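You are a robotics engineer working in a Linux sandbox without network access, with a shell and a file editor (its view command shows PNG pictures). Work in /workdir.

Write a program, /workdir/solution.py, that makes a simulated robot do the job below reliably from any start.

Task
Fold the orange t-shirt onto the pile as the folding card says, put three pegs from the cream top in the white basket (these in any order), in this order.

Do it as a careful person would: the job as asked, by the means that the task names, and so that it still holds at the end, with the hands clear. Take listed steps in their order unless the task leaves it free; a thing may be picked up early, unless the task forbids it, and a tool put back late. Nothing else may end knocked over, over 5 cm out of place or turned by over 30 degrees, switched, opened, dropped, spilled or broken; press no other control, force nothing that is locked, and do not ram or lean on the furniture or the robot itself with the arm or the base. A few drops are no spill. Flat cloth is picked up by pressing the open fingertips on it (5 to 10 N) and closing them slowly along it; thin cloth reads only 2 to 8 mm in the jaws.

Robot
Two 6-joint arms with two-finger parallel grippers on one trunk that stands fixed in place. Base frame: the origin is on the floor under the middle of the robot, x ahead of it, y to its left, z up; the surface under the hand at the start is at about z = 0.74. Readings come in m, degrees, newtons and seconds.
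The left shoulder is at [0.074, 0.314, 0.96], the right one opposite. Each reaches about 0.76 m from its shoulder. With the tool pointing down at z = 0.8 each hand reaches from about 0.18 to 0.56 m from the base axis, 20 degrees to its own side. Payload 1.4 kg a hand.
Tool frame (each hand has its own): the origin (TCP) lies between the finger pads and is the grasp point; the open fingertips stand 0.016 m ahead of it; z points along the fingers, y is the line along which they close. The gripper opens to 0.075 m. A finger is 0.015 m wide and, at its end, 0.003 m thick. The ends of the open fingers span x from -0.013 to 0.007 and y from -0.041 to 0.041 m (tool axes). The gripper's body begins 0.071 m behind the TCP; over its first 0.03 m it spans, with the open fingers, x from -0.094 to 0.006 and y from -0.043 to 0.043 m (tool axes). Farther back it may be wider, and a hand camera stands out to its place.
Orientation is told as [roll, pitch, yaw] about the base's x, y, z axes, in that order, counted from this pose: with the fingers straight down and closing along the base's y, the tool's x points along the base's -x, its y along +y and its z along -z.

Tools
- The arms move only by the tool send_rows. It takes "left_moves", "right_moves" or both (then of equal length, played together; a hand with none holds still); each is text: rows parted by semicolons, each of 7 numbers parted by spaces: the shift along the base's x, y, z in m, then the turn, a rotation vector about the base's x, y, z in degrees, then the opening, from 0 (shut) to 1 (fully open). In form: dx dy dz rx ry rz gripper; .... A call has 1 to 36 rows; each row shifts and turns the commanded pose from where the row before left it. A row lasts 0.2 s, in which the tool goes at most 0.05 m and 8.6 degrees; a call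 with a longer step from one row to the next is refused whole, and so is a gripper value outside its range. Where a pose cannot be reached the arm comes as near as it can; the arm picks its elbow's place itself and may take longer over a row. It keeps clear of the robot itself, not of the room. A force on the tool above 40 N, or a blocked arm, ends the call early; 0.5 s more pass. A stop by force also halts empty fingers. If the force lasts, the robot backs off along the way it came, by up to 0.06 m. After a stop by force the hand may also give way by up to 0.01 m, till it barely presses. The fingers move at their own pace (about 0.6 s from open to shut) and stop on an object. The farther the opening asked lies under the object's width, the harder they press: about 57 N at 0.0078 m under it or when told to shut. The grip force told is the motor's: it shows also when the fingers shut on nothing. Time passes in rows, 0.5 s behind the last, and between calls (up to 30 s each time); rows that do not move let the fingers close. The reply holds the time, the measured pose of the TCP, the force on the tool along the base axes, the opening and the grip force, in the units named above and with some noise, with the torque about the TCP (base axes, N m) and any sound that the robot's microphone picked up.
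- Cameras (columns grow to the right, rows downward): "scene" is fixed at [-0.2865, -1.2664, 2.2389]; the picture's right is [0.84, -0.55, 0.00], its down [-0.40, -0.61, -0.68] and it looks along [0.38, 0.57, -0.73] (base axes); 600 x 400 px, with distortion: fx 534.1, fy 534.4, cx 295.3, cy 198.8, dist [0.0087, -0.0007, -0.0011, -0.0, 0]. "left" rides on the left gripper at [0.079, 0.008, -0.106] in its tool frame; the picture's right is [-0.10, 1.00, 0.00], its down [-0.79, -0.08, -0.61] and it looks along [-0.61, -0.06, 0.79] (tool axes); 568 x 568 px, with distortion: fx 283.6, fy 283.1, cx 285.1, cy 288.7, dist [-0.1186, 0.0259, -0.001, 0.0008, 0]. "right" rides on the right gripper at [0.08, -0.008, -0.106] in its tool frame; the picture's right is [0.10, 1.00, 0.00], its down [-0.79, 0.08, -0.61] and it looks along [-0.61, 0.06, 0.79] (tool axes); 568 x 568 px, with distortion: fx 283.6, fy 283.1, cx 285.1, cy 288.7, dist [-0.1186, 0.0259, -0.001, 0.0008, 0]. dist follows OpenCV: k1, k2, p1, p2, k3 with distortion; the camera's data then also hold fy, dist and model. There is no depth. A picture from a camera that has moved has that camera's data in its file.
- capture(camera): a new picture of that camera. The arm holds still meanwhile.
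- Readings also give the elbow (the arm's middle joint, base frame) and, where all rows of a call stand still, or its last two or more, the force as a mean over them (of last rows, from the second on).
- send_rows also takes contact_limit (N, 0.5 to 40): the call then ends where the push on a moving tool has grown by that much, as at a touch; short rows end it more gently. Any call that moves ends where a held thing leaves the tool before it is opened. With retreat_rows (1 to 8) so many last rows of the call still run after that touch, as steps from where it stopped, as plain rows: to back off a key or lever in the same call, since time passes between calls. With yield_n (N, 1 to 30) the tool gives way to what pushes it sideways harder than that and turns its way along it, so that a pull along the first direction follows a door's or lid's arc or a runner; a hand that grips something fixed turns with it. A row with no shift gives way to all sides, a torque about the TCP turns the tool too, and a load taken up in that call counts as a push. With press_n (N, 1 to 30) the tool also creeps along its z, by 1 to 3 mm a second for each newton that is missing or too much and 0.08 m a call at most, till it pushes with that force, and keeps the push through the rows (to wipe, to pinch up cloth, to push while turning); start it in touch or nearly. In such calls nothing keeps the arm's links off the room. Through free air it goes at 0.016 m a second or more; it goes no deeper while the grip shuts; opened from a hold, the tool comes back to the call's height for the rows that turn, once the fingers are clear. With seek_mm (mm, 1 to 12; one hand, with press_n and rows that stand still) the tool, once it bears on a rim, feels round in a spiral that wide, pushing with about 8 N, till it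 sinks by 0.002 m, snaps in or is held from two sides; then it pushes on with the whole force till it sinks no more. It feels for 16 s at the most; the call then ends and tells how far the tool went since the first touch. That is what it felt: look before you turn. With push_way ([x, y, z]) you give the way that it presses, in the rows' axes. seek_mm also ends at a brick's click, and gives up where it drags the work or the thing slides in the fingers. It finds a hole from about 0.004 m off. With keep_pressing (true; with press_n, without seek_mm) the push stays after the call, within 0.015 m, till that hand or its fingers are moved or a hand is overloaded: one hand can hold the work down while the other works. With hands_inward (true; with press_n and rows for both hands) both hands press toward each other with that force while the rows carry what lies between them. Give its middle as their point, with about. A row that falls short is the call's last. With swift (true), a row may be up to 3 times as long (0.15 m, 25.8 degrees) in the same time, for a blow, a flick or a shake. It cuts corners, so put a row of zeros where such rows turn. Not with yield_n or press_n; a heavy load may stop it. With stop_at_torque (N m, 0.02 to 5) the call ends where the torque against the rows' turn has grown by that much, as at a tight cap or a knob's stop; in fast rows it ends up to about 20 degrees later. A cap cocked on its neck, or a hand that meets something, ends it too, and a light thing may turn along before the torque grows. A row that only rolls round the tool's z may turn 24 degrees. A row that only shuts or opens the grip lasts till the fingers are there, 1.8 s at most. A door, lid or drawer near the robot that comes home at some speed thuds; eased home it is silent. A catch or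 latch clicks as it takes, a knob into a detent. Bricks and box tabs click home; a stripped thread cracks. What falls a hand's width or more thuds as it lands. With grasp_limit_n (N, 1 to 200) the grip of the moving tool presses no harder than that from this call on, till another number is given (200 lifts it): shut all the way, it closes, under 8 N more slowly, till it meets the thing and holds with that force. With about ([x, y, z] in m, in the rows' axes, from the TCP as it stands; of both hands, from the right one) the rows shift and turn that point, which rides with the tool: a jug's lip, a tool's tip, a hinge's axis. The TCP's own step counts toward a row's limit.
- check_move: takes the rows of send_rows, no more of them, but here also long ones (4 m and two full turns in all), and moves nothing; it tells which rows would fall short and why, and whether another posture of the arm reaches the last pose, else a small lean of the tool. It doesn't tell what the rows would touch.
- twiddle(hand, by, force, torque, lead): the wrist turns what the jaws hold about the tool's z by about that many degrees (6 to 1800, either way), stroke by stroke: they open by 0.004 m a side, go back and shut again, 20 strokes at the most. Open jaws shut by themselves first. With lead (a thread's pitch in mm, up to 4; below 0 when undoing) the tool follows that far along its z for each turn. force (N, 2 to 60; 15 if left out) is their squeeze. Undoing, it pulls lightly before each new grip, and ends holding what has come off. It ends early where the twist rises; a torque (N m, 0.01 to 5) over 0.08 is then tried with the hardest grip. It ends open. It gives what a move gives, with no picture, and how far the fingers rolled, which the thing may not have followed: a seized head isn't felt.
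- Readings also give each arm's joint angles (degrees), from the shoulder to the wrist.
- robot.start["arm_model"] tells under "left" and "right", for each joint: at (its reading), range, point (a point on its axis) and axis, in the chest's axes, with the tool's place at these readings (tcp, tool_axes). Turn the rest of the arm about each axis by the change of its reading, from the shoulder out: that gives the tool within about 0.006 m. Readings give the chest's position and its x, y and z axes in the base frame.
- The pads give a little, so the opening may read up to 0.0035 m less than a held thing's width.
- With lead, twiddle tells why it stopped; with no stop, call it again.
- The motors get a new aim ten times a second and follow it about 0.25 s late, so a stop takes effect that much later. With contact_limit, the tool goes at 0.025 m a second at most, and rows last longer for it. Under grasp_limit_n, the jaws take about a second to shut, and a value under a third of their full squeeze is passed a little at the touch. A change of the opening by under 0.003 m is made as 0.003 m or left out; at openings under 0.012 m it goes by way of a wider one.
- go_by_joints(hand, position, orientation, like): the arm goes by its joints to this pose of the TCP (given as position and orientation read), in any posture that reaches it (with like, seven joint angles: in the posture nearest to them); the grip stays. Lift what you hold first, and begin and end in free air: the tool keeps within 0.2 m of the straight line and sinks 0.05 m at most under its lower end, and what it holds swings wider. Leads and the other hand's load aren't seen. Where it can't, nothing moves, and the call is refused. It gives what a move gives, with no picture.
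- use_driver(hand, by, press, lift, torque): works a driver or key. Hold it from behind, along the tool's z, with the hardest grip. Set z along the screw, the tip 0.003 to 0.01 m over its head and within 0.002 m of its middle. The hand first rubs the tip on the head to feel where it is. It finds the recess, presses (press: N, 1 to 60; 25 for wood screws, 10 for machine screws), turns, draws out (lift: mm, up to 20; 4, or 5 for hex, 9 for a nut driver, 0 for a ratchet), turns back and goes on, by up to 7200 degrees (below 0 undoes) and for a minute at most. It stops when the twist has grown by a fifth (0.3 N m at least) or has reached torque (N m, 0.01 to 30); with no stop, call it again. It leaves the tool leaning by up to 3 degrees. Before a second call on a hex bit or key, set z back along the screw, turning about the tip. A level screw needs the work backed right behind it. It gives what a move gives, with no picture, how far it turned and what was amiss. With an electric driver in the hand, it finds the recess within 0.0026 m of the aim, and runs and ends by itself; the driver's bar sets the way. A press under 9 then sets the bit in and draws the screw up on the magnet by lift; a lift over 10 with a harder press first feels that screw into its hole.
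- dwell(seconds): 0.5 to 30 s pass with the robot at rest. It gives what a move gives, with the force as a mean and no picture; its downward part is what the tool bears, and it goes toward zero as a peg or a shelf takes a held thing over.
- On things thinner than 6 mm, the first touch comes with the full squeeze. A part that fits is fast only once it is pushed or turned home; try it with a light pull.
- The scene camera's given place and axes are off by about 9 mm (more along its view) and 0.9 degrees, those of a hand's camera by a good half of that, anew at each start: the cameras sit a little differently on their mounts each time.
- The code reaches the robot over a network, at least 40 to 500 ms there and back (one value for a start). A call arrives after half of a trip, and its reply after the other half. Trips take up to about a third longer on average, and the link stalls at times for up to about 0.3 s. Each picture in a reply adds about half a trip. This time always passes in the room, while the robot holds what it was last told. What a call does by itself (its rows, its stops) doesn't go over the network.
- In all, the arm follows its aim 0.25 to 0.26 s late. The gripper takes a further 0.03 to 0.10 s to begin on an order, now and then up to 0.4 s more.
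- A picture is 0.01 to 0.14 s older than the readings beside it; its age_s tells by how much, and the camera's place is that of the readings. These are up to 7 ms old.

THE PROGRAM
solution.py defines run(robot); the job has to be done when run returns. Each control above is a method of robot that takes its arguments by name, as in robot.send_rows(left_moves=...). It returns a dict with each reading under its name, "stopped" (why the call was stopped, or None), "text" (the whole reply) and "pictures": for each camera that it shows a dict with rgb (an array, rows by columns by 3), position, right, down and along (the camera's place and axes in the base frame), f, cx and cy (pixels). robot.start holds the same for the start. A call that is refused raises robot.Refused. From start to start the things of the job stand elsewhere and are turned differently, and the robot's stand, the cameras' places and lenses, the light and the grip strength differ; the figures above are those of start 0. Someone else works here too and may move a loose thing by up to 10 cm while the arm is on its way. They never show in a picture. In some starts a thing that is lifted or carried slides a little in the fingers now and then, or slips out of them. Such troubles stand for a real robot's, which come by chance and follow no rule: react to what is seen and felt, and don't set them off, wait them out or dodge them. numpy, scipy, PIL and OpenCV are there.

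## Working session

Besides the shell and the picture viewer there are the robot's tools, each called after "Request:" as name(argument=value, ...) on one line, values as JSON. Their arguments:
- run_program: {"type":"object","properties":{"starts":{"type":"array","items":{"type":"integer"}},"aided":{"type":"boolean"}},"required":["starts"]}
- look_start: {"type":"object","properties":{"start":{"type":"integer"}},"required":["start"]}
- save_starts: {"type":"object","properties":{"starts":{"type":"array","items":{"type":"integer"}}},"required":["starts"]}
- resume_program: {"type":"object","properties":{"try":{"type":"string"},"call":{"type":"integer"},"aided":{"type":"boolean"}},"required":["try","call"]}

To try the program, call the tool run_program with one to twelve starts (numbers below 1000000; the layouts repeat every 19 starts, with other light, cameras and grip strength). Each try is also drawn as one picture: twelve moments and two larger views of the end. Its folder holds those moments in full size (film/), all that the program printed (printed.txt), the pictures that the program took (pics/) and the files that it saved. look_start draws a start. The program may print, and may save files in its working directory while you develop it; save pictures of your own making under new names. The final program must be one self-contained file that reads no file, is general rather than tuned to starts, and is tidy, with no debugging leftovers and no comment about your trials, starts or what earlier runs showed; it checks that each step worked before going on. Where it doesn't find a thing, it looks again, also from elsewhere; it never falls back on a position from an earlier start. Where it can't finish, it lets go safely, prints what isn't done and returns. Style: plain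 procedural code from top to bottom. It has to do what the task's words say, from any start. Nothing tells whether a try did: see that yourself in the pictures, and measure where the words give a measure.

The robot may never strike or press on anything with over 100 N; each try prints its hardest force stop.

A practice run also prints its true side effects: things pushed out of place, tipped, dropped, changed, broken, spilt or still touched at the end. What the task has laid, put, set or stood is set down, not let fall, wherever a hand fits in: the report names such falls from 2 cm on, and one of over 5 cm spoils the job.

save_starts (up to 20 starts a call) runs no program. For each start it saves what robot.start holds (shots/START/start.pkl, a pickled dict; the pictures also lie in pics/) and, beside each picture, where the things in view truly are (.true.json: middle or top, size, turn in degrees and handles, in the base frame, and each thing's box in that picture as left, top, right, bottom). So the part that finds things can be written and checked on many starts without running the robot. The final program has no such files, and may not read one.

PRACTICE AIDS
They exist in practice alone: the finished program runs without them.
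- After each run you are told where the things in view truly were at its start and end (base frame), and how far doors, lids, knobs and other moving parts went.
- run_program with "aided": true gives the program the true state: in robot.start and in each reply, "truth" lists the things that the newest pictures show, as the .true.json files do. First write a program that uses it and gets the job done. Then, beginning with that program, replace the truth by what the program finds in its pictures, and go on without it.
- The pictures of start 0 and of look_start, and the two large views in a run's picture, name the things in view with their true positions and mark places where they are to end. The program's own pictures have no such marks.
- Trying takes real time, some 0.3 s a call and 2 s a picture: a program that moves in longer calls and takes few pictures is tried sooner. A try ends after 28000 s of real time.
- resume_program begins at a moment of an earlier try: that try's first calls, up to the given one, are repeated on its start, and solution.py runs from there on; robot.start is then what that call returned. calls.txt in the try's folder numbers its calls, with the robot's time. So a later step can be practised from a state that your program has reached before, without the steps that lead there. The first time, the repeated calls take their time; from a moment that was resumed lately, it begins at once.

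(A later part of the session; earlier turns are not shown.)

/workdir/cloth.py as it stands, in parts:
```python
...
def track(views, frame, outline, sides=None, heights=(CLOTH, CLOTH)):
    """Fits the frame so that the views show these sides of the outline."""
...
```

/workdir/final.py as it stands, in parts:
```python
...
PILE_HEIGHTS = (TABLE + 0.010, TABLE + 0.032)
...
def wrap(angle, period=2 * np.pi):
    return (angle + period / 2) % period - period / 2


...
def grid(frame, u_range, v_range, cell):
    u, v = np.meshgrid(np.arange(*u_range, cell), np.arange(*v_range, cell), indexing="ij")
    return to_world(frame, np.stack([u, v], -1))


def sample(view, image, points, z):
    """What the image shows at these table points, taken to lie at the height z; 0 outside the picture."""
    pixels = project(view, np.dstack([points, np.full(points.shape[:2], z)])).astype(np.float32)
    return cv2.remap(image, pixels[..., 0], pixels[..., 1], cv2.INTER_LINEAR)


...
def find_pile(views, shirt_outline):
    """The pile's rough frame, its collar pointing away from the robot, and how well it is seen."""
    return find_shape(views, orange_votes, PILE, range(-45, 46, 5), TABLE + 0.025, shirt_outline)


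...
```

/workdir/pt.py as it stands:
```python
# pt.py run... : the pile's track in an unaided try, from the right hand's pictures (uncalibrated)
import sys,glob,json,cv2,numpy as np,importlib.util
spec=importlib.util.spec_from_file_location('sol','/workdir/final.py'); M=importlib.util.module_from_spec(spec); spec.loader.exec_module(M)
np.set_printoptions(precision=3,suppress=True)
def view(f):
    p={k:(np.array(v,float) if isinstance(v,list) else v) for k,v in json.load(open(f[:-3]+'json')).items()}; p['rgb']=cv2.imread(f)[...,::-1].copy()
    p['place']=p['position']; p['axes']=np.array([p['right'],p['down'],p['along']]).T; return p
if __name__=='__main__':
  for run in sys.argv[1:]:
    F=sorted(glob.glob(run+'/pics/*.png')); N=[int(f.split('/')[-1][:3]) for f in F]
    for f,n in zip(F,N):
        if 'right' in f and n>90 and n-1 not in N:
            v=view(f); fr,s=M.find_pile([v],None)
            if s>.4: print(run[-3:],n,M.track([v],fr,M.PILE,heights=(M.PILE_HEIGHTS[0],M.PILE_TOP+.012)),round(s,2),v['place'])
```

```bash
cd /workdir; cat cloth.py; cat pegs.py; cat exp.py
```

```text
# ---------------------------------------------------------------- handling cloth

def level_pinch(job, hand, xy, yaw, end):
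    """Tool axes that close along a level line across yaw, leaning about that line as little as the reach allows.

    The wrist has to keep this yaw as far as the place end. Returns the lean and the axes, or None.
    """
    out, out_at_end = bearing(xy - job[hand]["base"]), bearing(end - job[hand]["base"])
    ways = [way for way in sorted((yaw, yaw + np.pi), key=lambda angle: abs(wrap(angle - out)))
            if abs(wrap(way - out_at_end)) < 1.85]
    for lean in np.arange(0, 0.73, 0.04):
        for way in ways:
            axes = tool_axes(way, lean * np.sign(np.cos(way - out)))
            if reaches(job, hand, at(xy, CLOTH), axes, 0.07) and reaches(job, hand, at(xy, CLOTH + 0.04), axes):
                return lean, axes
    return None


def lift_off(job, hands, height=0.04, grip=None):
    move(job, (0.03, {hand: within_reach(job, hand, job[hand]["goal"][0] + height * UP, job[hand]["goal"][1]) + (grip,)
                      for hand in hands}))


def rolled(axes, inward, roll):
    """The tool's axes with the outer finger lowered, so that it reaches the table beside the cloth."""
    return turn(roll * np.cross(at(inward, 0), UP)) @ axes


def lowest_corner(axes, opening=0.0):
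    """How far the lowest corner of the fingertips lies under their middle."""
    return max(0.011 * axes[2, 0], -0.007 * axes[2, 0]) + abs(axes[2, 1]) * opening / 2


def touch_down(job, places, force, floor=CLOTH, hover=0.04):
    """Presses the fingertips down; places gives each hand (middle between the fingers, axes, opening in m)."""
    tips = {hand: at(xy, floor + lowest_corner(axes)) for hand, (xy, axes, _) in places.items()}
    move(job, (FAST, {hand: within_reach(job, hand, tips[hand] + hover * UP, axes) + (opening / FULL_OPEN,)
                      for hand, (_, axes, opening) in places.items()}),
         (0.018, {hand: (tips[hand] + 0.018 * UP, axes, None) for hand, (_, axes, _) in places.items()}))
    say("above", *miss(job, places))
    trim(job, places)
    play(job, {hand: [(tips[hand] + z * UP, axes, opening / FULL_OPEN, share * force)
                      for z, share in ((0.011, 0), (0.005, 0), (0, 0.15), (0, 0.55), (0, 1))]
               for hand, (_, axes, opening) in places.items()})
    say("down", *miss(job, places))


def shut(job, hands, force):
    job["reply"] = job["robot"].send_rows(**{hand + "_moves": "0 0 0 0 0 0 0" for hand in hands}, grasp_limit_n=force)
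    for hand in hands:
        job[hand]["grip"] = 0.0
    if job["reply"]["stopped"]:
        note_stop(job)


def holding(job, hands, least=0.0008):
    return all(job["reply"][hand + "_width"] > least for hand in hands)


def shut_on_cloth(job, hands):
    """Shuts the fingers slowly, and once more with all their force where the cloth has given way between them."""
    shut(job, hands, 50)
    slack = [hand for hand in hands if holding(job, [hand]) and job["reply"][hand + "_gripper_force"] < 25]
    if slack:
        say("slack", [(job["reply"][hand + "_width"], job["reply"][hand + "_gripper_force"]) for hand in slack])
        wider = {hand: (job["reply"][hand + "_width"] + 0.004) / FULL_OPEN for hand in slack}
        job["robot"].send_rows(**{hand + "_moves": row_text([[0] * 6 + [wider[hand]]]) for hand in slack})
        shut(job, slack, 200)


def draw_together(job, openings, inward, roll):
    """Closes the fingers part of the way, rolling the hands on so that the outer fingers stay down beside the cloth."""
    count = int((min(openings.values()) - 0.021) / 0.0034)
    paths = {hand: [(job[hand]["goal"][0], rolled(job[hand]["goal"][1], inward, roll * min(opening / gap - 1, 1.0)),
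                     gap / FULL_OPEN, PINCH_FORCE) for gap in np.linspace(opening, 0.021, count + 1)[1:]]
             for hand, opening in openings.items()}
    if not play(job, paths):
        play(job, {hand: path[-1:] for hand, path in paths.items()})
    say("together", *miss(job, openings))


def pinch(job, least, grasp, floor=CLOTH, hover=0.04, rolling=None):
    """Pinches up cloth till the jaws read as wide as least asks of each hand; returns the places pressed, or None.

    grasp(hand, deeper) gives a place to press, so much deeper in the cloth than the first one. A closing hand slides
    toward the finger that bears the load, so the other finger is set lower for the next attempt. rolling is the way
    into the cloth and the roll for draw_together.
    """
    places, empty = {}, list(least)
    tilts, deeper = {hand: np.zeros(3) for hand in least}, dict.fromkeys(least, 0.0)
    for attempt in range(4):
        for hand in empty:
            xy, axes, opening = grasp(hand, deeper[hand])
            places[hand] = (xy, turn(tilts[hand]) @ axes, opening)
        touch_down(job, {hand: places[hand] for hand in empty}, PINCH_FORCE, floor, hover)
        before = {hand: true_pose(job, hand)[0] for hand in empty}
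        if rolling:
            draw_together(job, {hand: places[hand][2] for hand in empty}, *rolling)
        shut_on_cloth(job, empty)
        say("pinched", [job["reply"][hand + "_width"] for hand in empty], [job["reply"][hand + "_gripper_force"] for hand in empty], *miss(job, empty))
        empty = [hand for hand in empty if not holding(job, [hand], max(THINNEST, least[hand] - 0.0003 * attempt))]
        if not empty:
            return places
        for hand in empty:
            line = places[hand][1][:, 1]
            tilts[hand] += np.clip(5 * (true_pose(job, hand)[0] - before[hand]) @ line, -0.06, 0.06) * np.cross(line, UP)
            deeper[hand] += 0.004 if holding(job, [hand], THINNEST) else 0.012
        leaving = empty if attempt < 3 else list(least)
        play(job, {hand: [job[hand]["goal"] + (share * places[hand][2] / FULL_OPEN, 2.0) for share in (0.4, 0.8, 1.2)]
                   for hand in leaving})
        lift_off(job, leaving, hover)
    return None


def let_go(job, onward, opening=0.3):
    """Opens the fingers a little and strokes the cloth that they held out flat, each hand along its way in onward."""
    here = {hand: job[hand]["goal"] for hand in onward}
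    steps = ((0.001, 0.001), (0.003, 0.001), (0.005, 0.0), (0.015, 0.0), (0.028, 0.001), (0.04, 0.005), (0.048, 0.018),
             (0.048, 0.045))
    carry(job, {hand: [within_reach(job, hand, here[hand][0] + at(d * onward[hand], z), here[hand][1], 0.4) + (opening,)
                       for d, z in steps] for hand in onward})


def feel_down(job, hand, tip, axes, grip, beyond=0.012):
    """Lowers the hand to this pose, or so much beyond it, and stops where it meets something."""
    move(job, (0.025, {hand: (tip + 0.026 * UP, axes, grip)}))
    trim(job, [hand])
    play(job, {hand: [(tip + 0.02 * UP, axes, grip)]})
    for _ in range(3):
        heights = np.arange(min(true_pose(job, hand)[0][2], tip[2] + 0.02) - 0.003, tip[2] - beyond, -0.003)
        whole = len(heights) == 0 or play(job, {hand: [(at(tip, z), axes, grip) for z in heights]}, contact_limit=6)
        say("felt", whole, (true_pose(job, hand)[0] - tip) * 1000)
        if whole or true_pose(job, hand)[0][2] < tip[2] + 0.011:
            break


def put_down(job, hand, floor):
    """Lowers what the hand may still hold toward this level, opens the fingers and rises."""
    tip, axes = job[hand]["goal"]
    if job[hand]["grip"] == 0 and holding(job, [hand]):
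        heights = np.r_[tip[2], np.arange(tip[2] - 0.005, floor, -0.005)]
        play(job, {hand: [within_reach(job, hand, at(tip, z), axes) + (0.0,) for z in heights]}, contact_limit=8)
    play(job, {hand: [job[hand]["goal"] + (0.5,)] * 3})
    lift_off(job, [hand], max(0.0, TABLE + 0.12 - job[hand]["goal"][0][2]))


def free_hands(job):
    for hand in HANDS:
        put_down(job, hand, TABLE)


def shifted(frame, u, v=0.0):
    return np.r_[to_world(frame, [u, v]), frame[2]]


def frame_at(middle, angle, own_middle=MIDDLE):
    return np.r_[middle - own_middle[0] * heading(angle), angle]


def frames_between(first, last, own_middle=MIDDLE, lead=lambda share: share):
    """Frames that take the cloth's middle from one to the other while it turns evenly."""
    swing = wrap(last[2] - first[2])
    a, b = to_world(first, own_middle), to_world(last, own_middle)
    count = int(np.linalg.norm(b - a) / 0.02 + abs(swing) / 0.12) + 2
    return [frame_at(a + lead(share) * (b - a), first[2] + share * swing, own_middle)
            for share in np.linspace(0, 1, count)]


def slide(job, holds, frames, floor=CLOTH + 0.001, opening=0.008, hover=0.04, force=SLIDE_FORCE):
    """Presses on the cloth and slides it through the frames; holds gives each hand its spot, first yaw and lean."""
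    def place(hand, frame, spot):
        _, yaw, lean = holds[hand]
        axes = turn([-SIDE[hand] * lean, 0, 0]) @ tool_axes(yaw + frame[2] - frames[0][2])
        return within_reach(job, hand, at(to_world(frame, spot), floor), axes, 0.8)

    first = {hand: place(hand, frames[0], holds[hand][0]) for hand in holds}
    touch_down(job, {hand: (tip[:2], axes, opening) for hand, (tip, axes) in first.items()}, force, floor, hover)
    paths = {hand: [place(hand, frame, to_frame(frames[0], first[hand][0])) + (opening / FULL_OPEN, force)
                    for frame in frames[1:]] for hand in holds}
    carry(job, paths)
    say("slid", *miss(job, holds))
    if max(np.linalg.norm(shortfall(job, hand)[:2]) for hand in holds) > 0.006:
        trim(job, holds, np.array([1, 1, 0]))
        play(job, {hand: path[-1:] for hand, path in paths.items()})
        say("slid", *miss(job, holds))
    for hand in holds:
        job[hand]["goal"] = true_pose(job, hand)
    lift_off(job, holds, hover)


# ---------------------------------------------------------------- measuring cloth

def track(views, frame, outline, sides=None, heights=(CLOTH, CLOTH)):
    """Fits the frame so that the views show these sides of the outline."""
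    seen = []
    for view in views:
        points, normals = edges_on_table(view, *heights)
        rays = points - view["place"]
        seen.append((points, normals, rays, (rays ** 2).sum(1) / -rays[:, 2] / view["f"]))
    prior = np.r_[0.04, 0.04, 0.15, [0.004] * 3 * len(views)] ** -2.0
    x = np.zeros(len(prior))
    for near in (0.04, 0.03, 0.02, 0.02, 0.012, 0.008, 0.005, 0.003, 0.002):
        normal, pull = np.diag(prior), -x * prior
        for k, (points, normals, rays, pixel) in enumerate(seen):
            error, facing, gap = match_outline(frame + x[:3], outline, points, normals, sides)
            lever = points[:, :2] - frame[:2] - x[:2]
            slope = np.zeros((len(points), len(x)))
            slope[:, :3] = -np.c_[facing, lever[:, 0] * facing[:, 1] - lever[:, 1] * facing[:, 0]]
            slope[:, 3 + 3 * k:6 + 3 * k] = np.cross(rays, np.c_[facing, -(facing * rays[:, :2]).sum(1) / rays[:, 2]])
            error = error + slope[:, 3:] @ x[3:]
            weight = 1 / (1 + (gap / (near + 2 * pixel)) ** 2) ** 2 / (4 * pixel + 1.5 * near) ** 2
            normal += slope.T @ (slope * weight[:, None])
            pull -= slope.T @ (error * weight)
        x += np.linalg.solve(normal, pull)
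    return frame + x[:3]


def find_near(job, views, frame, outline, z):
    """The frame, turned by no more than 45 degrees from this one, where the views show this outline off the pile."""
    angles = np.degrees(frame[2]) + np.arange(-45, 46, 5)
    found, seen = find_shape(views, orange_votes, outline, angles, z, to_world(job["pile"], PILE))
    say("near", seen, (found - frame) * 1000)
    if seen < 0.4:
        raise Trouble("the t-shirt does not lie as it should")
    return found


def overview(job, xy):
    """Pictures of this place from both hands."""
    views = visit(job, {hand: ([max(xy[0] - 0.03, 0.26), xy[1] + SIDE[hand] * 0.13, 0.96], 0.0, 0.04) for hand in HANDS})
    keep(*views)
    return views


def look_at(job, hand, xy, yaw, height, grip=1.0):
    """A picture that shows this place clear of the fingers, from about so high over the table."""
    for lean in np.arange(0, 1.2, 0.04):
        high = height * min(1.0, 1.25 - 0.8 * lean)
        axes = tool_axes(yaw, lean)
        tip = at(xy - high * np.tan(min(lean + 0.22, 1.0)) * heading(yaw), TABLE + high) + axes @ [-0.08, 0, 0.106 + TIP]
        if reaches(job, hand, tip, axes, 0.08):
            break
    tip, axes = within_reach(job, hand, at(tip, max(tip[2], TABLE + 0.1)), axes)
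    travel(job, {hand: (tip, axes, grip)})
    view = look(job, hand)
    keep(view)
    return view


def clip_outline(outline, side, limit):
    """The outline with what lies beyond v = side * limit folded away."""
    points = []
    for a, b in zip(outline, np.roll(outline, -1, 0)):
        da, db = side * a[1] - limit, side * b[1] - limit
        if da <= 0:
            points.append(a)
        if da * db < 0:
            points.append(a + (b - a) * da / (da - db))
    return np.array(points)


def sides_within(outline, side, limit):
    """Which sides of a clipped outline are the cloth's own edges."""
    return np.minimum(side * outline[:, 1], side * np.roll(outline, -1, 0)[:, 1]) < limit - 1e-6


def edges_facing(views, frame, angle, heights, least):
    """The cloth's edge points, as u and v in the frame, that face the way of this angle in it."""
    seen = [edges_on_table(view, *heights) for view in views]
    return np.vstack([to_frame(frame, points[normals @ heading(frame[2] + angle) > least]) for points, normals in seen])


def fold_line(views, frame, side, along=(0.02, 0.4), heights=STRIP_HEIGHTS):
    """How far from the frame's middle line the folded edge on this side lies, as a function of u."""
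    uv = edges_facing(views, frame, side * np.pi / 2, heights, 0.85) * [1, side]
    u, v = uv[(uv[:, 0] > along[0]) & (uv[:, 0] < along[1]) & (np.abs(uv[:, 1] - HALF_WIDTH) < 0.045)].T
    say("  line", side, along, len(u))
    if len(u) < 8:
        return np.poly1d([HALF_WIDTH])
    line = np.array([0.0, np.median(v)])
    if np.ptp(u) > 0.5 * np.ptp(along):
        for near in (0.03, 0.015, 0.008, 0.005):
            line = np.polyfit(u, v, 1, w=1 / (1 + ((v - np.polyval(line, u)) / near) ** 2))
    return np.poly1d(line)


def centred(views, frame, along, heights=STRIP_HEIGHTS):
    """The frame moved onto the line midway between the folded edges along this stretch, and the width there."""
    left, right = (fold_line(views, frame, side, along, heights) for side in (1, -1))
    middle = (left - right) / 2
    say("WIDTH", (left + right)(along), middle(along))
    angle = frame[2] + np.arctan(middle(1) - middle(0))
    return np.r_[to_world(frame, [0, middle(0)]), angle], (left + right)(np.mean(along))


# ---------------------------------------------------------------- choosing places

def filled(outline):
    """Points all over a shape, no more than about 3 cm apart."""
    rim = np.vstack([np.linspace(a, b, int(np.linalg.norm(b - a) / 0.03) + 2)[:-1]
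< truncated lines 303-341 >
...------ the pegs

def hand_points(tip, axes, opening):
    """Points on the fingers, the gripper's body and its camera."""
    fingers = [[x, side * (opening / 2 + 0.004 + 0.2 * back), -back] for back in np.arange(0, 0.085, 0.012)
               for x in (-0.013 - 0.3 * back, 0.007) for side in (-1, 1)]
    body = [[x, y, -0.087] for x in np.linspace(-0.094, 0.006, 6) for y in (-0.048, 0, 0.048)]
    camera = [[x, y, -0.1] for x in (0.04, 0.06, 0.08, 0.104) for y in (-0.026, 0, 0.026)]
    return tip + np.array(fingers + body + camera) @ axes.T


def boxes_around(job, peg=None):
    """All that stands on the table but this peg, as (frame, half length and half width, top)."""
    basket, (length, width) = job["basket"], BASKET[1] - 0.005
    walls = [(np.r_[to_world(basket, middle), basket[2]], np.array(half), BASKET_RIM) for side in (-1, 1)
             for middle, half in (([side * length, 0], [0.006, width]), ([0, side * width], [length, 0.006]))]
    return (walls + [(job["pile"], PILE[1] + 0.01, PILE_TOP + 0.045)]
            + [thing + (TABLE + 0.03,) for thing in job["others"]]
            + [(other, PEG, TABLE + 0.016) for other in job["pegs"] if other is not peg])


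def room_for(boxes, points):
    """How far these points stay clear of the boxes."""
    return min(np.c_[np.abs(to_frame(frame, points)) - half, points[:, 2] - top].max(1).min()
               for frame, half, top in boxes)


def tried_at(job, peg):
    """The tool's axes in the grasps that have failed at this place."""
    return [axes for tip, axes in job["tried"] if np.linalg.norm(tip[:2] - peg[:2]) < 0.04]


def peg_grasp(job, hand, peg):
    """The pose that takes the peg by its sides, keeping off its neighbours and off whatever stands beyond it."""
    boxes, best = boxes_around(job, peg), (np.inf, None)
    far = np.linalg.norm(job["basket"][:2] - job["left"]["base"])
    later_lean = np.clip(4 * (far - 0.52), 0, 0.7) if hand == "left" else 0.0
    sideways = SIDE[hand] * (peg[1] - to_world(job["first"], MIDDLE)[1])
    outermost, wrist_slack = [peg[0] > 0.42, sideways > 0.5], [0.02, min(0.02, 0.655 - sideways)]
    ways = [(0.6 * abs(lean - later_lean) + 3 * abs(roll) + 1.2 * abs(skew) + 25 * abs(along),
             yaw + skew, lean, roll, along)
            for yaw in (peg[2], peg[2] + np.pi) for skew in (0, -0.25, 0.25, -0.5, 0.5)
            for lean in np.arange(-0.6, 0.71, 0.1) for roll in np.arange(-0.3, 0.31, 0.1) for along in (0, -0.015, 0.015)]
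    for cost, yaw, lean, roll, along in sorted(ways):
        tip, axes = at(to_world(peg, [along, 0]), TABLE + 0.001), tool_axes(yaw, lean, roll)
        if cost < best[0] and reaches(job, hand, tip, axes, 0.09) and reaches(job, hand, tip + 0.04 * UP, axes):
            points = hand_points(tip, axes, PEG_OPENING)
            wrist = np.array([tip - 0.182 * axes[:, 2], true_forward(job[hand], inverse(job[hand], tip, axes)[0])[2][3]])
            beyond = [np.maximum((part - tip)[:, :2] * [1, SIDE[hand]] - slack, 0).max(0)
                      for part, slack in ((points, 0.05), (wrist, wrist_slack))]
            differences = [np.linalg.norm(turn_vector(axes @ tried.T)) for tried in tried_at(job, peg)]
            cost += (80 * max(0.0, 0.01 - room_for(boxes, points)) + (15 * beyond[0] + 30 * beyond[1]) @ outermost
                     + sum(max(0.0, 1.5 - 3 * difference) for difference in differences))
            best = min(best, (cost, (tip, axes)), key=cost_of)
    say("peg grasp", hand, peg, best[0])
    if best[1] is None:
        raise Trouble("a peg is out of reach")
    return best[1]


def still_there(job, hand, peg):
    """Looks at the peg from where the hand is, notes its place and tells whether it lies about as was thought."""
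    view = look(job, hand)
    keep(view, tag="peg")
    seen = [frame for frame, half in blue_things(view) if 0.018 < half[0] < 0.052 and half[1] < 0.022
            and not in_basket(job, frame) and np.linalg.norm(frame[:2] - peg[:2]) < 0.16]
    if not seen:
        say("peg not seen")
        return False
    found = min(seen, key=lambda frame: np.linalg.norm(frame[:2] - peg[:2]))
    change = np.r_[found[:2] - peg[:2], wrap(found[2] - peg[2], np.pi)]
    say("peg seen", found, change * 1000)
    peg += change
    return np.linalg.norm(change[:2]) < 0.02 and abs(change[2]) < 0.25


def approach_peg(job, hand, peg):
    """Brings the open fingers low over the peg, looking at it on the way; returns the pose that takes it."""
    grip = (PEG_OPENING / FULL_OPEN,)
    for _ in range(4):
        tip, axes = peg_grasp(job, hand, peg)
        if not travel(job, {hand: over(job, hand, tip, axes, 0.11) + grip}):
            job["tried"].append((tip, axes))
        elif still_there(job, hand, peg):
            (tip, axes), before = peg_grasp(job, hand, peg), peg.copy()
            job["tried"].append((tip, axes))
            if (travel(job, {hand: over(job, hand, tip, axes, 0.08) + grip})
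                    and move(job, (0.03, {hand: over(job, hand, tip, axes, 0.04) + grip}))
                    and still_there(job, hand, peg)):
                return tip + at(peg - before, lowest_corner(axes, PEG_OPENING)), axes
            lift_off(job, [hand], 0.07)
    raise Trouble("the hand does not get to a peg")


def pick_peg(job, hand, peg):
    """Takes the peg and lifts it; returns its outline in the tool's axes."""
    feel_down(job, hand, *approach_peg(job, hand, peg), PEG_OPENING / FULL_OPEN)
    tip, axes = job[hand]["goal"]
    if abs(axes[2, 1]) > 0.08:
        play(job, {hand: [(tip - abs(axes[2, 1]) * (PEG_OPENING - opening) * 0.7 * UP, axes, opening / FULL_OPEN)
                          for opening in (0.034, 0.026)]})
    shut(job, [hand], 30)
    tip, axes = true_pose(job, hand)
    say("peg held", job["reply"][hand + "_width"], job["reply"][hand + "_gripper_force"], *miss(job, [hand]))
    if not 0.006 < job["reply"][hand + "_width"] < 0.024:
        raise Trouble("the fingers missed a peg")
    move(job, (0.025, {hand: over(job, hand, tip, axes, 0.04) + (0.0,)}),
         (FAST, {hand: over(job, hand, tip, axes, 0.11) + (0.0,)}))
    job["pegs"], job["tried"] = [other for other in job["pegs"] if other is not peg], job["tried"][:-1]
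    frame, level = np.r_[tip[:2], bearing(axes[:, 1]) - np.pi / 2], tip[2] - lowest_corner(axes, 2 * PEG[1])
    outline = np.array([at(to_world(frame, [u, v]), level)
                        for u in np.linspace(-PEG[0], PEG[0], 7) for v in (-PEG[1], PEG[1])])
    return (outline - tip) @ axes


def in_basket(job, peg):
    return clearance([(job["basket"], BASKET[1])], peg[None, :2]) < 0


def leaning_to(job, hand, tip, axes):
    """The axes leaned away from the arm's base just enough to reach this place; None if that is not enough."""
    across = np.cross(at(unit(tip[:2] - job[hand]["base"]), 0), UP)
    leaned = (turn(lean * across) @ axes for lean in np.arange(0, 0.91, 0.05))
    return next((axes for axes in leaned if reaches(job, hand, tip, axes, 0.07)), None)


def resting_pose(job, hand, outline, spots, floor, margin=0.013):
    """The pose that lets the held peg down most gently at one of the spots, with the hand clear of all else."""
    boxes, best = boxes_around(job), (np.inf, None)
    normal = np.linalg.svd(outline - outline.mean(0))[2][2]
    level = turn(np.arccos(abs(normal[2])) * unit(np.cross(normal * -np.sign(normal[2]), [0, 0, -1])))
    for rank, spot in enumerate(spots):
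        for swing in (0, 0.4, -0.4, 0.8, -0.8, 1.2, -1.2, 1.55, -1.55):
            cost, yaw = 0.0015 * rank + 0.05 * abs(swing), bearing(spot - job[hand]["base"]) + swing
            axes = leaning_to(job, hand, at(spot, floor), tool_axes(yaw) @ level) if cost < best[0] else None
            if axes is None:
                continue
            peg, fingers = at(spot, 0) + outline @ axes.T, hand_points(at(spot, 0), axes, 0.03)
            points = np.vstack([fingers, peg * [1, 1, 0]])
            z = max(floor + 0.001 - peg[:, 2].mean(), TABLE - fingers[:, 2].min())
            for frame, half, top in boxes:
                above = points[np.all(np.abs(to_frame(frame, points)) < half + margin, axis=1)]
                z = max(z, top + 0.003 - np.min(above[:, 2], initial=1))
            drop = z + peg[:, 2].mean() - floor
            if drop < 0.035:
                best = min(best, (cost + 30 * drop + 8 * np.ptp(peg[:, 2]), (at(spot, z), axes)), key=cost_of)
    say("resting", hand, best[0], best[1] and (best[1][0], "lean", round(np.degrees(np.arccos(-best[1][1][2, 2]))), "yaw", round(np.degrees(bearing(best[1][1][:, 1])) - 90)))
    return best[1]


def check_held(job, hand):
    if not holding(job, [hand], 0.005):
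        raise Trouble("a peg has slipped out of the fingers")


def lower_peg(job, hand, tip, axes):
    """Lowers the held peg toward this pose till it meets something; tells whether it has got near enough to be let go."""
    check_held(job, hand)
    feel_down(job, hand, tip, axes, 0.0)
    check_held(job, hand)
    say("lowered", (true_pose(job, hand)[0] - tip) * 1000)
    if true_pose(job, hand)[0][2] < tip[2] + 0.022:
        return True
    move(job, (0.025, {hand: over(job, hand, tip, axes, 0.12) + (0.0,)}))
    return False


def set_down(job, hand, outline, tip, axes):
    """Lets the lowered peg go and rises; returns the peg's frame."""
    play(job, {hand: [job[hand]["goal"] + (grip,) for grip in (0.25, 0.4, 0.4)]})
    say("set down", (true_pose(job, hand)[0] - tip) * 1000)
    move(job, (0.025, {hand: over(job, hand, tip, axes, 0.06) + (0.4,)}),
         (FAST, {hand: over(job, hand, tip, axes, 0.12) + (0.4,)}))
    job["pegs"].append(np.r_[tip[:2], bearing(axes @ (outline[-1] - outline[1]))])
    return job["pegs"][-1]


def go_over_basket(job, hand, outline, margin):
    """Takes the held peg over a place in the basket, if possible this far off its walls; returns the pose there."""
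    basket, base = job["basket"], job[hand]["base"]
    spots = sorted(grid(basket, (-0.06, 0.061), (-0.072, 0.073), 0.012).reshape(-1, 2),
                   key=lambda spot: np.linalg.norm(spot - basket[:2]) + 0.3 * np.linalg.norm(spot - base))
    pose = (resting_pose(job, hand, outline, spots, BASKET_FLOOR, margin)
            or resting_pose(job, hand, outline, spots, BASKET_FLOOR))
    if pose is None:
        raise Trouble("the basket is out of reach")
    travel(job, {hand: over(job, hand, *pose, 0.12) + (0.0,)})
    check_held(job, hand)
    return pose


def locate_basket(job, views):
    """Notes where these pictures show the basket; returns how far that is from where it was thought to be, if they do."""
    basket, seen = find_basket(job, views)
    say("basket seen", basket, seen, (basket - job["basket"]) * 1000)
    if seen < 0.3:
        return np.inf
    moved, job["basket"] = np.linalg.norm(basket[:2] - job["basket"][:2]), basket
    return moved


def put_in_basket(job, hand, outline):
    """Lays the held peg in the basket, looking at that from afar and from above on the way."""
    for margin in (0.013, 0.02, 0.027):
        view = look_at(job, hand, job["basket"][:2], 0.0, 0.26, 0.0)
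        locate_basket(job, [view])
        pose = go_over_basket(job, hand, outline, margin)
        close = look(job, hand)
        keep(close, tag="basket")
        moved = locate_basket(job, [view, close])
        if 0.005 < moved < 0.035:
            pose = go_over_basket(job, hand, outline, margin)
        if moved < 0.035 and lower_peg(job, hand, *pose):
            set_down(job, hand, outline, *pose)
            return
    raise Trouble("the hand does not get into the basket")


def hand_over(job, outline):
    """Lays the peg that the right hand holds on a free place that the left hand reaches."""
    things = things_on_table(job)
    spots = [np.array([x, y]) for x in np.arange(max(job["edge"] + 0.09, 0.3), 0.48, 0.03)
             for y in np.arange(-0.12, 0.13, 0.03)]
    spots.sort(key=lambda spot: max(np.linalg.norm(spot - job[hand]["base"]) for hand in HANDS)
               + 5 * max(0.0, 0.11 - clearance(things, spot[None])))
    pose = resting_pose(job, "right", outline, spots[:6], TABLE)
    if pose is None:
        raise Trouble("there is no free place to hand a peg over")
    travel(job, {"right": over(job, "right", *pose, 0.11) + (0.0,)})
    if not lower_peg(job, "right", *pose):
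        raise Trouble("something lies where a peg is to be handed over")
    peg = set_down(job, "right", outline, *pose)
    park(job, ["right"])
    return peg


def bring_peg(job, peg):
    """Brings one peg into the basket, from the right hand to the left by way of the table where need be."""
    if clearance([(job["pile"], PILE[1])], peg[None, :2]) < -0.01:
        raise Trouble("a peg lies on the pile")
    if np.linalg.norm(peg[:2] - job["left"]["base"]) > max(0.55, np.linalg.norm(peg[:2] - job["right"]["base"])):
        park(job, ["left"])
        peg = hand_over(job, pick_peg(job, "right", peg))
    put_in_basket(job, "left", pick_peg(job, "left", peg))


def gather_pegs(job):
    """Brings pegs to the basket till three are in it and the pictures show no loose one."""
    laid = 0
    for round_ in range(7):
        stage("pegs")
        views = look_around(job, round_ // 2)
        locate_basket(job, views)
        views.append(look_at(job, "left", job["basket"][:2], 0.0, 0.26))
        if locate_basket(job, views) == np.inf:
            continue
        job["pegs"], job["others"] = find_pegs(views)
        loose = [peg for peg in job["pegs"] if not in_basket(job, peg)]
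        say("ROUND", round_, job["basket"], job["pegs"], len(loose))
        if not loose and max(laid, len(job["pegs"])) >= 3:
            return
        park(job, HANDS)
        for peg in sorted(loose, key=lambda peg: (len(tried_at(job, peg)), -peg[1])):
            try:
                bring_peg(job, peg)
                laid += 1
            except Trouble as trouble:
                print("Trying again:", trouble)
                say("TROUBLE", trouble, traceback.format_exc()[-900:])
                free_hands(job)
                break
    raise Trouble("not all three pegs are in the basket")


# ---------------------------------------------------------------- the job

def run(robot):
    job = begin(robot)
    undone = ["the t-shirt is not folded onto the pile", "the pegs are not in the basket"]
    try:
        shirt = survey(job)
        job["true0"] = truth_frame(truth("orange t-shirt"))  # dev
        stage("around")
        find_things(job, shirt)
        mark(job, "survey", shirt=shirt)
        strip = fold_sides(job, shirt)
        strip, views = turn_strip(job, strip)
        packet = half_fold(job, strip, views)
        packet = turn_packet(job, packet)
        lay_on_pile(job, packet)
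        undone.pop(0)
        gather_pegs(job)
    except Exception as trouble:
        print(f"Not done: {' and '.join(undone)}: {trouble}")
        say("TROUBLE", traceback.format_exc()[-900:])
        free_hands(job)
    park(job, HANDS)
```

```bash
cd /workdir; ls runs/033_start201; ls runs/033_start201/film; python3 pt.py runs/033_start201 runs/033_start202 runs/033_start203 runs/033_start210 runs/033_start217; cat pv.py
```

```text
calls.txt
film
film.png
pics
printed.txt
solution.py
00_0s.png
01_17s.png
02_43s.png
03_67s.png
04_91s.png
05_114s.png
06_136s.png
07_172s.png
08_215s.png
09_276s.png
10_348s.png
11_431s.png
201 121 [ 0.458 -0.333 -0.149] 0.72 [ 0.357 -0.283  1.077]
201 131 [ 0.472 -0.148  0.173] 0.74 [ 0.332 -0.156  1.083]
201 161 [ 0.469 -0.15   0.237] 0.82 [ 0.344 -0.167  1.081]
201 166 [ 0.469 -0.152  0.233] 0.81 [ 0.343 -0.168  1.083]
201 168 [ 0.47  -0.152  0.235] 0.81 [ 0.343 -0.168  1.084]
201 177 [ 0.474 -0.231 -0.015] 0.82 [ 0.364 -0.234  1.08 ]
201 186 [ 0.461 -0.318 -0.127] 0.81 [ 0.351 -0.295  1.078]
202 95 [ 0.449 -0.117  0.406] 0.6 [ 0.377 -0.306  0.995]
202 123 [ 0.497 -0.537 -0.053] 0.72 [ 0.304 -0.531  1.079]
202 133 [0.38  0.068 0.129] 0.7 [ 0.341 -0.198  1.079]
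202 155 [ 0.44  -0.172  0.25 ] 0.8 [ 0.341 -0.215  1.078]
202 160 [ 0.44  -0.176  0.237] 0.82 [ 0.338 -0.216  1.08 ]
202 162 [ 0.44  -0.176  0.235] 0.82 [ 0.337 -0.216  1.08 ]
202 171 [ 0.468 -0.304  0.201] 0.79 [ 0.367 -0.337  1.075]
202 180 [ 0.485 -0.434  0.114] 0.77 [ 0.353 -0.451  1.074]
202 189 [ 0.489 -0.56   0.025] 0.75 [ 0.306 -0.533  1.074]
202 246 [ 0.476 -0.555  0.015] 0.55 [ 0.272 -0.474  0.954]
203 119 [ 0.475 -0.554 -0.096] 0.77 [ 0.303 -0.521  1.081]
203 129 [ 0.452 -0.238  0.087] 0.76 [ 0.339 -0.237  1.078]
203 151 [ 0.453 -0.231  0.067] 0.77 [ 0.341 -0.244  1.079]
203 156 [ 0.454 -0.227  0.027] 0.79 [ 0.341 -0.243  1.081]
203 158 [ 0.455 -0.228  0.027] 0.79 [ 0.341 -0.244  1.081]
203 167 [ 0.464 -0.326  0.08 ] 0.82 [ 0.361 -0.351  1.076]
203 176 [ 0.471 -0.438  0.088] 0.79 [ 0.358 -0.447  1.076]
203 185 [ 0.475 -0.554  0.067] 0.75 [ 0.313 -0.525  1.075]
203 250 [ 0.474 -0.564 -0.028] 0.56 [ 0.225 -0.415  0.919]
210 122 [ 0.437 -0.595 -0.283] 0.8 [ 0.287 -0.55   1.083]
210 132 [ 0.443 -0.21   0.268] 0.79 [ 0.34  -0.205  1.081]
210 154 [ 0.442 -0.203  0.254] 0.82 [ 0.347 -0.228  1.081]
210 159 [ 0.443 -0.206  0.253] 0.83 [ 0.347 -0.23   1.084]
210 161 [ 0.443 -0.206  0.254] 0.83 [ 0.347 -0.23   1.084]
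210 170 [ 0.459 -0.342  0.139] 0.8 [ 0.357 -0.35   1.08 ]
210 179 [ 0.455 -0.474 -0.016] 0.79 [ 0.339 -0.467  1.08 ]
210 188 [ 0.43  -0.596 -0.335] 0.72 [ 0.29  -0.557  1.078]
210 252 [ 0.423 -0.601 -0.303] 0.47 [ 0.272 -0.43   0.941]
217 118 [ 0.385 -0.338  0.188] 0.78 [ 0.292 -0.373  1.078]
217 128 [0.388 0.099 0.104] 0.8 [ 0.284 -0.191  1.079]
217 157 [ 0.365 -0.158  0.098] 0.78 [ 0.282 -0.196  1.078]
217 162 [ 0.364 -0.159  0.09 ] 0.78 [ 0.282 -0.195  1.081]
217 164 [ 0.364 -0.159  0.092] 0.78 [ 0.282 -0.195  1.081]
217 173 [ 0.375 -0.248  0.035] 0.78 [ 0.291 -0.278  1.076]
217 182 [ 0.39  -0.34   0.175] 0.77 [ 0.304 -0.379  1.077]
# pv.py out run n... : pictures rectified onto the pile's top level, with a 5 cm grid (x up, y left)
import sys,glob,cv2,numpy as np
from pt import view,M
out,run=sys.argv[1:3]; T=[]
for n in sys.argv[3:]:
    v=view(glob.glob(f'{run}/pics/{int(n):03d}_*.png')[0]); c=v['place'][:2]+[.15,0]; c=np.round(c*20)/20
    P=M.grid(np.r_[c,np.pi],(-.24,.24),(-.24,.24),.001); im=M.sample(v,v['rgb'],P,.78)[...,::-1].copy()
    for k in range(40,480,50): cv2.line(im,(k,0),(k,480),(255,255,0),1); cv2.line(im,(0,k),(480,k),(255,255,0),1)
    cv2.putText(im,f'{n} centre {c.round(2)}',(5,18),0,.6,(0,0,255),2); T.append(im)
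while len(T)%4: T.append(0*T[0])
cv2.imwrite(out,np.vstack([np.hstack(T[i:i+4]) for i in range(0,len(T),4)]))
```

```bash
cd /workdir; cat > ev.py <<'E'
# ev.py out run... : the last look at the pile (and the look after patting) of unaided tries, rectified into the pile's frame
import sys,glob,cv2,numpy as np
from pt import view,M
out=sys.argv[1]; rows=[[],[]]
for run in sys.argv[2:]:
    F=sorted(glob.glob(run+'/pics/*.png')); N=[int(f.split('/')[-1][:3]) for f in F]; L=[]
    for f,n in zip(F,N):
        if 'right' in f and n>100 and n-1 not in N and n+1 not in N:
            v=view(f)
            if not 1.03<v['place'][2]<1.12: continue
            fr,s=M.find_pile([v],None)
            if s>.4: L.append((n,v,fr))
    k=[i for i in range(len(L)-1) if L[i+1][0]-L[i][0]==2]
    for row,(n,v,fr) in zip(rows,(L[k[0]] if k else L[-2],L[-1])):
        fr=fr.copy(); fr[2]=M.wrap(fr[2],np.pi/2) if abs(fr[2])>.8 else fr[2]
        fr=M.track([v],fr,M.PILE,heights=(M.PILE_HEIGHTS[0],M.PILE_TOP+.012))
        P=M.grid(np.r_[fr[:2],fr[2]+np.pi],(-.17,.17),(-.15,.15),.001); im=M.sample(v,v['rgb'],P,.79)[...,::-1].copy()
        cv2.putText(im,f'{run[-3:]} {n}',(5,18),0,.6,(0,0,255),2); row.append(im)
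cv2.imwrite(out,np.vstack([np.hstack(r) for r in rows]))
E
python3 ev.py v/a.png runs/033_start20[1237] runs/033_start21[07]
```

```text
(no output)
```

View /workdir/v/a.png

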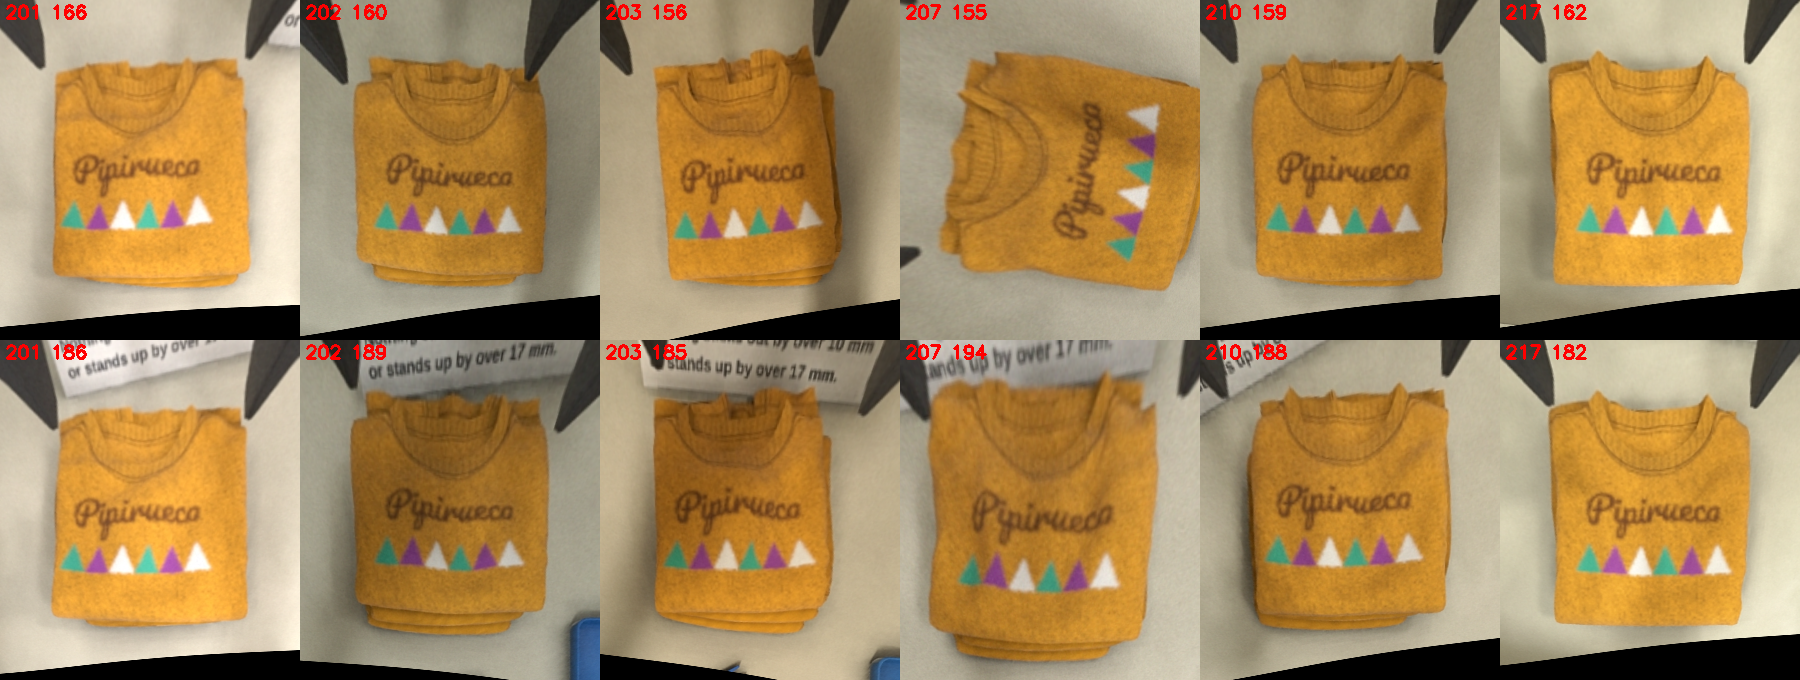

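```bash
cd /workdir; cat mock.py | head -150; sed -n 296,345p cloth.py
```

```text
# kinematic mock: python3 mock.py startnumber...  (runs solution.py in /tmp/mock_startN)
import sys,os,pickle,copy,importlib.util,shutil
import core as C
from core import *
from lay import things,tframe
class Refused(Exception): pass
class Mock:
    Refused=Refused
    def __init__(s,n):
        s.start=pickle.load(open(f'/workdir/shots/{n%19}/start.pkl','rb')); os.chdir('/workdir'); s.things=things(n%19)
        s.arm={h:make_arm(s.start,h) for h in HANDS}; s.pose={h:read_pose(s.start,h) for h in HANDS}; s.grip={h:1. for h in HANDS}; s.t=0
        s.cam={h:(s.pose[h][1].T@(np.array(p['position'])-s.pose[h][0]), s.pose[h][1].T@np.array([p['right'],p['down'],p['along']]).T) for h in HANDS for p in [s.start['pictures'][h]]}
        s.shirt=[tframe(t) for t in s.things if 'own_corners' in t][0]
        P=[t for t in s.things if 'folded' in t['name'] and t['centre'][2]>.76]
        if not P:
            x,y,a={1:(.443,-.593,-16),2:(.45,-.68,0),5:(.45,-.62,0)}[n%19]; P=[dict(name='folded orange t-shirt',centre=[x,y,.771],size=[.189,.229,.021],yaw=a-90)]; s.things+=P
        s.pile=np.r_[P[0]['centre'][:2],np.radians(P[0]['yaw']+90)]
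        if not any(t['name']=='white basket' for t in s.things):
            x,y,a={1:(.684,.414,77),2:(.717,.04,-107),5:(.76,.244,2),9:(.714,.191,-161),10:(.737,.261,-5),12:(.774,.462,83)}[n%19]; s.things+=[dict(name='white basket',centre=[x,y,.765],size=[.195,.215,.05],yaw=a)]
        fr=lambda t:np.r_[t['centre'][:2],np.radians(t['yaw'])]; s.width=.006
        s.basket=[fr(t) for t in s.things if t['name']=='white basket'][0]; s.pegs=[fr(t) for t in s.things if t['name']=='peg']; s.trays=[(fr(t),np.array(t['size'][:2])/2) for t in s.things if 'tray' in t['name']]
        while len(s.pegs)<3: s.pegs.append(np.array([.27,-.64,1.])); print('made up a peg')
        s.q={h:read_joints(s.start,h) for h in HANDS}; s.start['truth']=s.things
    def ik(s,h,pose):
        a=s.arm[h]; q,room=inverse(a,pose[0]+TIP*pose[1][:,2],pose[1]); q[3]-=WRIST_SAG*np.sin(np.sum((q-SQUARE_ARM)[1:4])); return q,room
    def reply(s,text=''):
        r={'t':round(s.t,1),'stopped':None,'text':text,'pictures':{}}
        for h in HANDS:
            q=np.zeros(7); q[JOINTS]=np.degrees(s.q[h]); p,a=forward(s.arm[h],s.q[h])[:2]
            r.update({h+'_position':list(np.round(p,4)),h+'_orientation':list(Rotation.from_matrix(a@DOWN).as_euler('xyz',degrees=True)),h+'_force':[0,0,max(0,(CLOTH-(p+TIP*a[:,2])[2])/(0.0062*np.linalg.norm(p[:2]-s.arm[h]['base'])))],h+'_width':max(s.width,s.grip[h]*.075),h+'_gripper_force':50,h+'_joint angles':list(q)})
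        return r
    def send_rows(s,**kw):
        text=''
        for h in HANDS:
            if h+'_moves' not in kw: continue
            rows=np.array([[float(x) for x in r.split()] for r in kw[h+'_moves'].split(';')]); assert len(rows)<=36
            for i,r in enumerate(rows):
                assert np.linalg.norm(r[:3])<=.05 and np.linalg.norm(r[3:6])<=8.6 and 0<=r[6]<=1,r
                s.pose[h]=(s.pose[h][0]+r[:3],turn(np.radians(r[3:6]))@s.pose[h][1]); s.grip[h]=r[6]
                q,room=s.ik(h,s.pose[h]); s.q[h]=q
                if room<-0.005: text+=f'\n{h} out of reach row {i} room {room:.3f} q {np.degrees(q).round()}'
        s.t+=.2*len(rows)+.5
        if text: print('  REACH',round(s.t,1),text.split('\n')[1])
        return s.reply(text)
    def capture(s,camera):
        p=dict(s.start['pictures'][camera])
        if camera in HANDS:
            t,a=forward(s.arm[camera],s.q[camera])[:2]; A=a@s.cam[camera][1]; p.update(position=t+a@s.cam[camera][0],right=A[:,0],down=A[:,1],along=A[:,2])
            t,a=true_forward(s.arm[camera],s.q[camera])[:2]; v=dict(p,place=t+a@s.cam[camera][0],axes=a@s.cam[camera][1])
            im=np.full((568,568,3),(170,165,150),np.uint8)
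            P=to_world(s.shirt,np.vstack([np.linspace(a,b,20) for a,b in zip(OUTLINE,np.roll(OUTLINE,-1,0))])); px=project(v,np.c_[P,np.full(len(P),CLOTH)])
            if (px[:,0]>-999).sum()>2: cv2.fillPoly(im,[np.round(px[px[:,0]>-999]*8).astype(np.int32)],(200,120,20),shift=3)
            p['rgb']=im
        return {'pictures':{camera:p},'text':'','stopped':None}
for n in map(int,sys.argv[1:]):
    m=Mock(n); d=f'/tmp/mock_start{n}'; shutil.rmtree(d,ignore_errors=True); os.makedirs(d); os.chdir(d)
    spec=importlib.util.spec_from_file_location('sol','/workdir/solution.py'); M=importlib.util.module_from_spec(spec); spec.loader.exec_module(M)
    if hasattr(M,'mock_patch'): M.mock_patch(m)
    worst={}
    def note(k,v):
        k=(M.STAGE[0],k); worst[k]=min(worst.get(k,9),v)
    def bones(arm,tip,axes):
        tcp,tool,P,D=true_forward(arm,inverse(arm,tip,axes)[0]); chain=[P[2],P[3],tcp-0.166*tool[:,2],tcp-0.08*tool[:,2]]
        return np.vstack([np.linspace(a,b,6) for a,b in zip(chain,chain[1:])]+[tcp+tool@[0.06,0,-0.106],tcp+tool@[-0.06,0,-0.09]])
    BODY=np.vstack([HAND_CORNERS,[[0.1,0,-0.09],[0.079,0.025,-0.09],[0.079,-0.025,-0.09]]])
    def spy(job,paths,_play=M.play,**k):
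        for i in range(len(next(iter(paths.values())))):
            P={h:paths[h][i][:2] if h in paths else job[h]['goal'] for h in HANDS}
            a,b=(bones(job[h],*P[h]) for h in HANDS); gp=np.linalg.norm(a[:,None]-b,axis=-1).min()-0.135; note('arms',gp)
            if os.environ.get('ARMS')==M.STAGE[0]: print(('\n'+sys._getframe(3).f_code.co_name+' ' if i==0 else '')+str(round(gp*1000)),end=' ')
            for h in paths:
                pts=P[h][0]+(BODY-[0,0,TIP])@P[h][1].T; note('table',pts[:,2].min()-TABLE-.01); note('room',inverse(job[h],*P[h])[1]-0.02); note('body',body_gap(job,h,*P[h])+.013)
                for t in m.things:
                    if t['name'] in('white basket','folding card','folded orange t-shirt'):
                        g=np.c_[np.abs(to_frame(np.r_[t['centre'][:2],np.radians(t['yaw'])],pts))-np.array(t['size'][:2])/2,pts[:,2]-t['centre'][2]-t['size'][2]/2]
                        note(t['name'][:8],g.max(1).min())
        return _play(job,paths,**k)
    M.play=spy
    if os.environ.get('PEGS'): M.fold_sides=M.half_fold=M.turn_packet=M.lay_on_pile=lambda *a:None; M.turn_strip=lambda *a:(0,0)
    import time; t0=time.time(); M.run(m); print('start',n,'t',round(m.t,1),'cpu',round(time.time()-t0),{f'{a}.{b}':round(v*1000) for (a,b),v in worst.items() if v<0.004},'SHORT',m.short)
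    os.system("grep -hE '^('\"${G:-zzz}\"'|Trouble|TROUBLE|.*Error)' say.txt | cut -c1-170")


# ---------------------------------------------------------------- choosing places

def filled(outline):
    """Points all over a shape, no more than about 3 cm apart."""
    rim = np.vstack([np.linspace(a, b, int(np.linalg.norm(b - a) / 0.03) + 2)[:-1]
                     for a, b in zip(outline, np.roll(outline, -1, 0))])
    middle = rim.mean(0)
    return np.vstack([middle + share * (rim - middle) for share in (1.0, 0.8, 0.55, 0.3)])


def clearance(things, points):
    """The least distance from these points to the things, each a frame with its half length and half width."""
    gaps = [np.abs(to_frame(frame, points)) - half for frame, half in things]
    return min([np.min(np.linalg.norm(np.maximum(gap, 0), axis=1) + np.minimum(gap.max(1), 0)) for gap in gaps] + [1.0])


def crowding(job, things, points):
    """0 where these points lie on the table and well off the things, and growing quickly where they do not."""
    return 30 * (max(0.0, 0.02 - clearance(things, points)) + max(0.0, job["edge"] + 0.005 - points[:, 0].min()))


def strain(job, poses):
    """How far the hands have to lean and fall short for these poses."""
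    worst = 0.0
    for hand, (tip, axes) in poses.items():
        place, leaned = within_reach(job, hand, tip, axes, 0.7)
        if inverse(job[hand], place, leaned)[1] < 0.07:
            return np.inf
        worst = max(worst, np.linalg.norm(turn_vector(leaned @ axes.T)) + 40 * np.linalg.norm(place - tip))
    return worst


def cheapest(places, cheap_cost, further_cost):
    """The place for which the two costs add up to least; the further one is reckoned only where it can matter."""
    best = (np.inf, None)
    for cost, place in sorted(((cheap_cost(place), place) for place in places), key=cost_of):
        if cost >= best[0]:
            break
        best = min(best, (cost + further_cost(place), place), key=cost_of)
    say("cheapest", best[0], best[1], cheap_cost(best[1]))
    return best[1]
```

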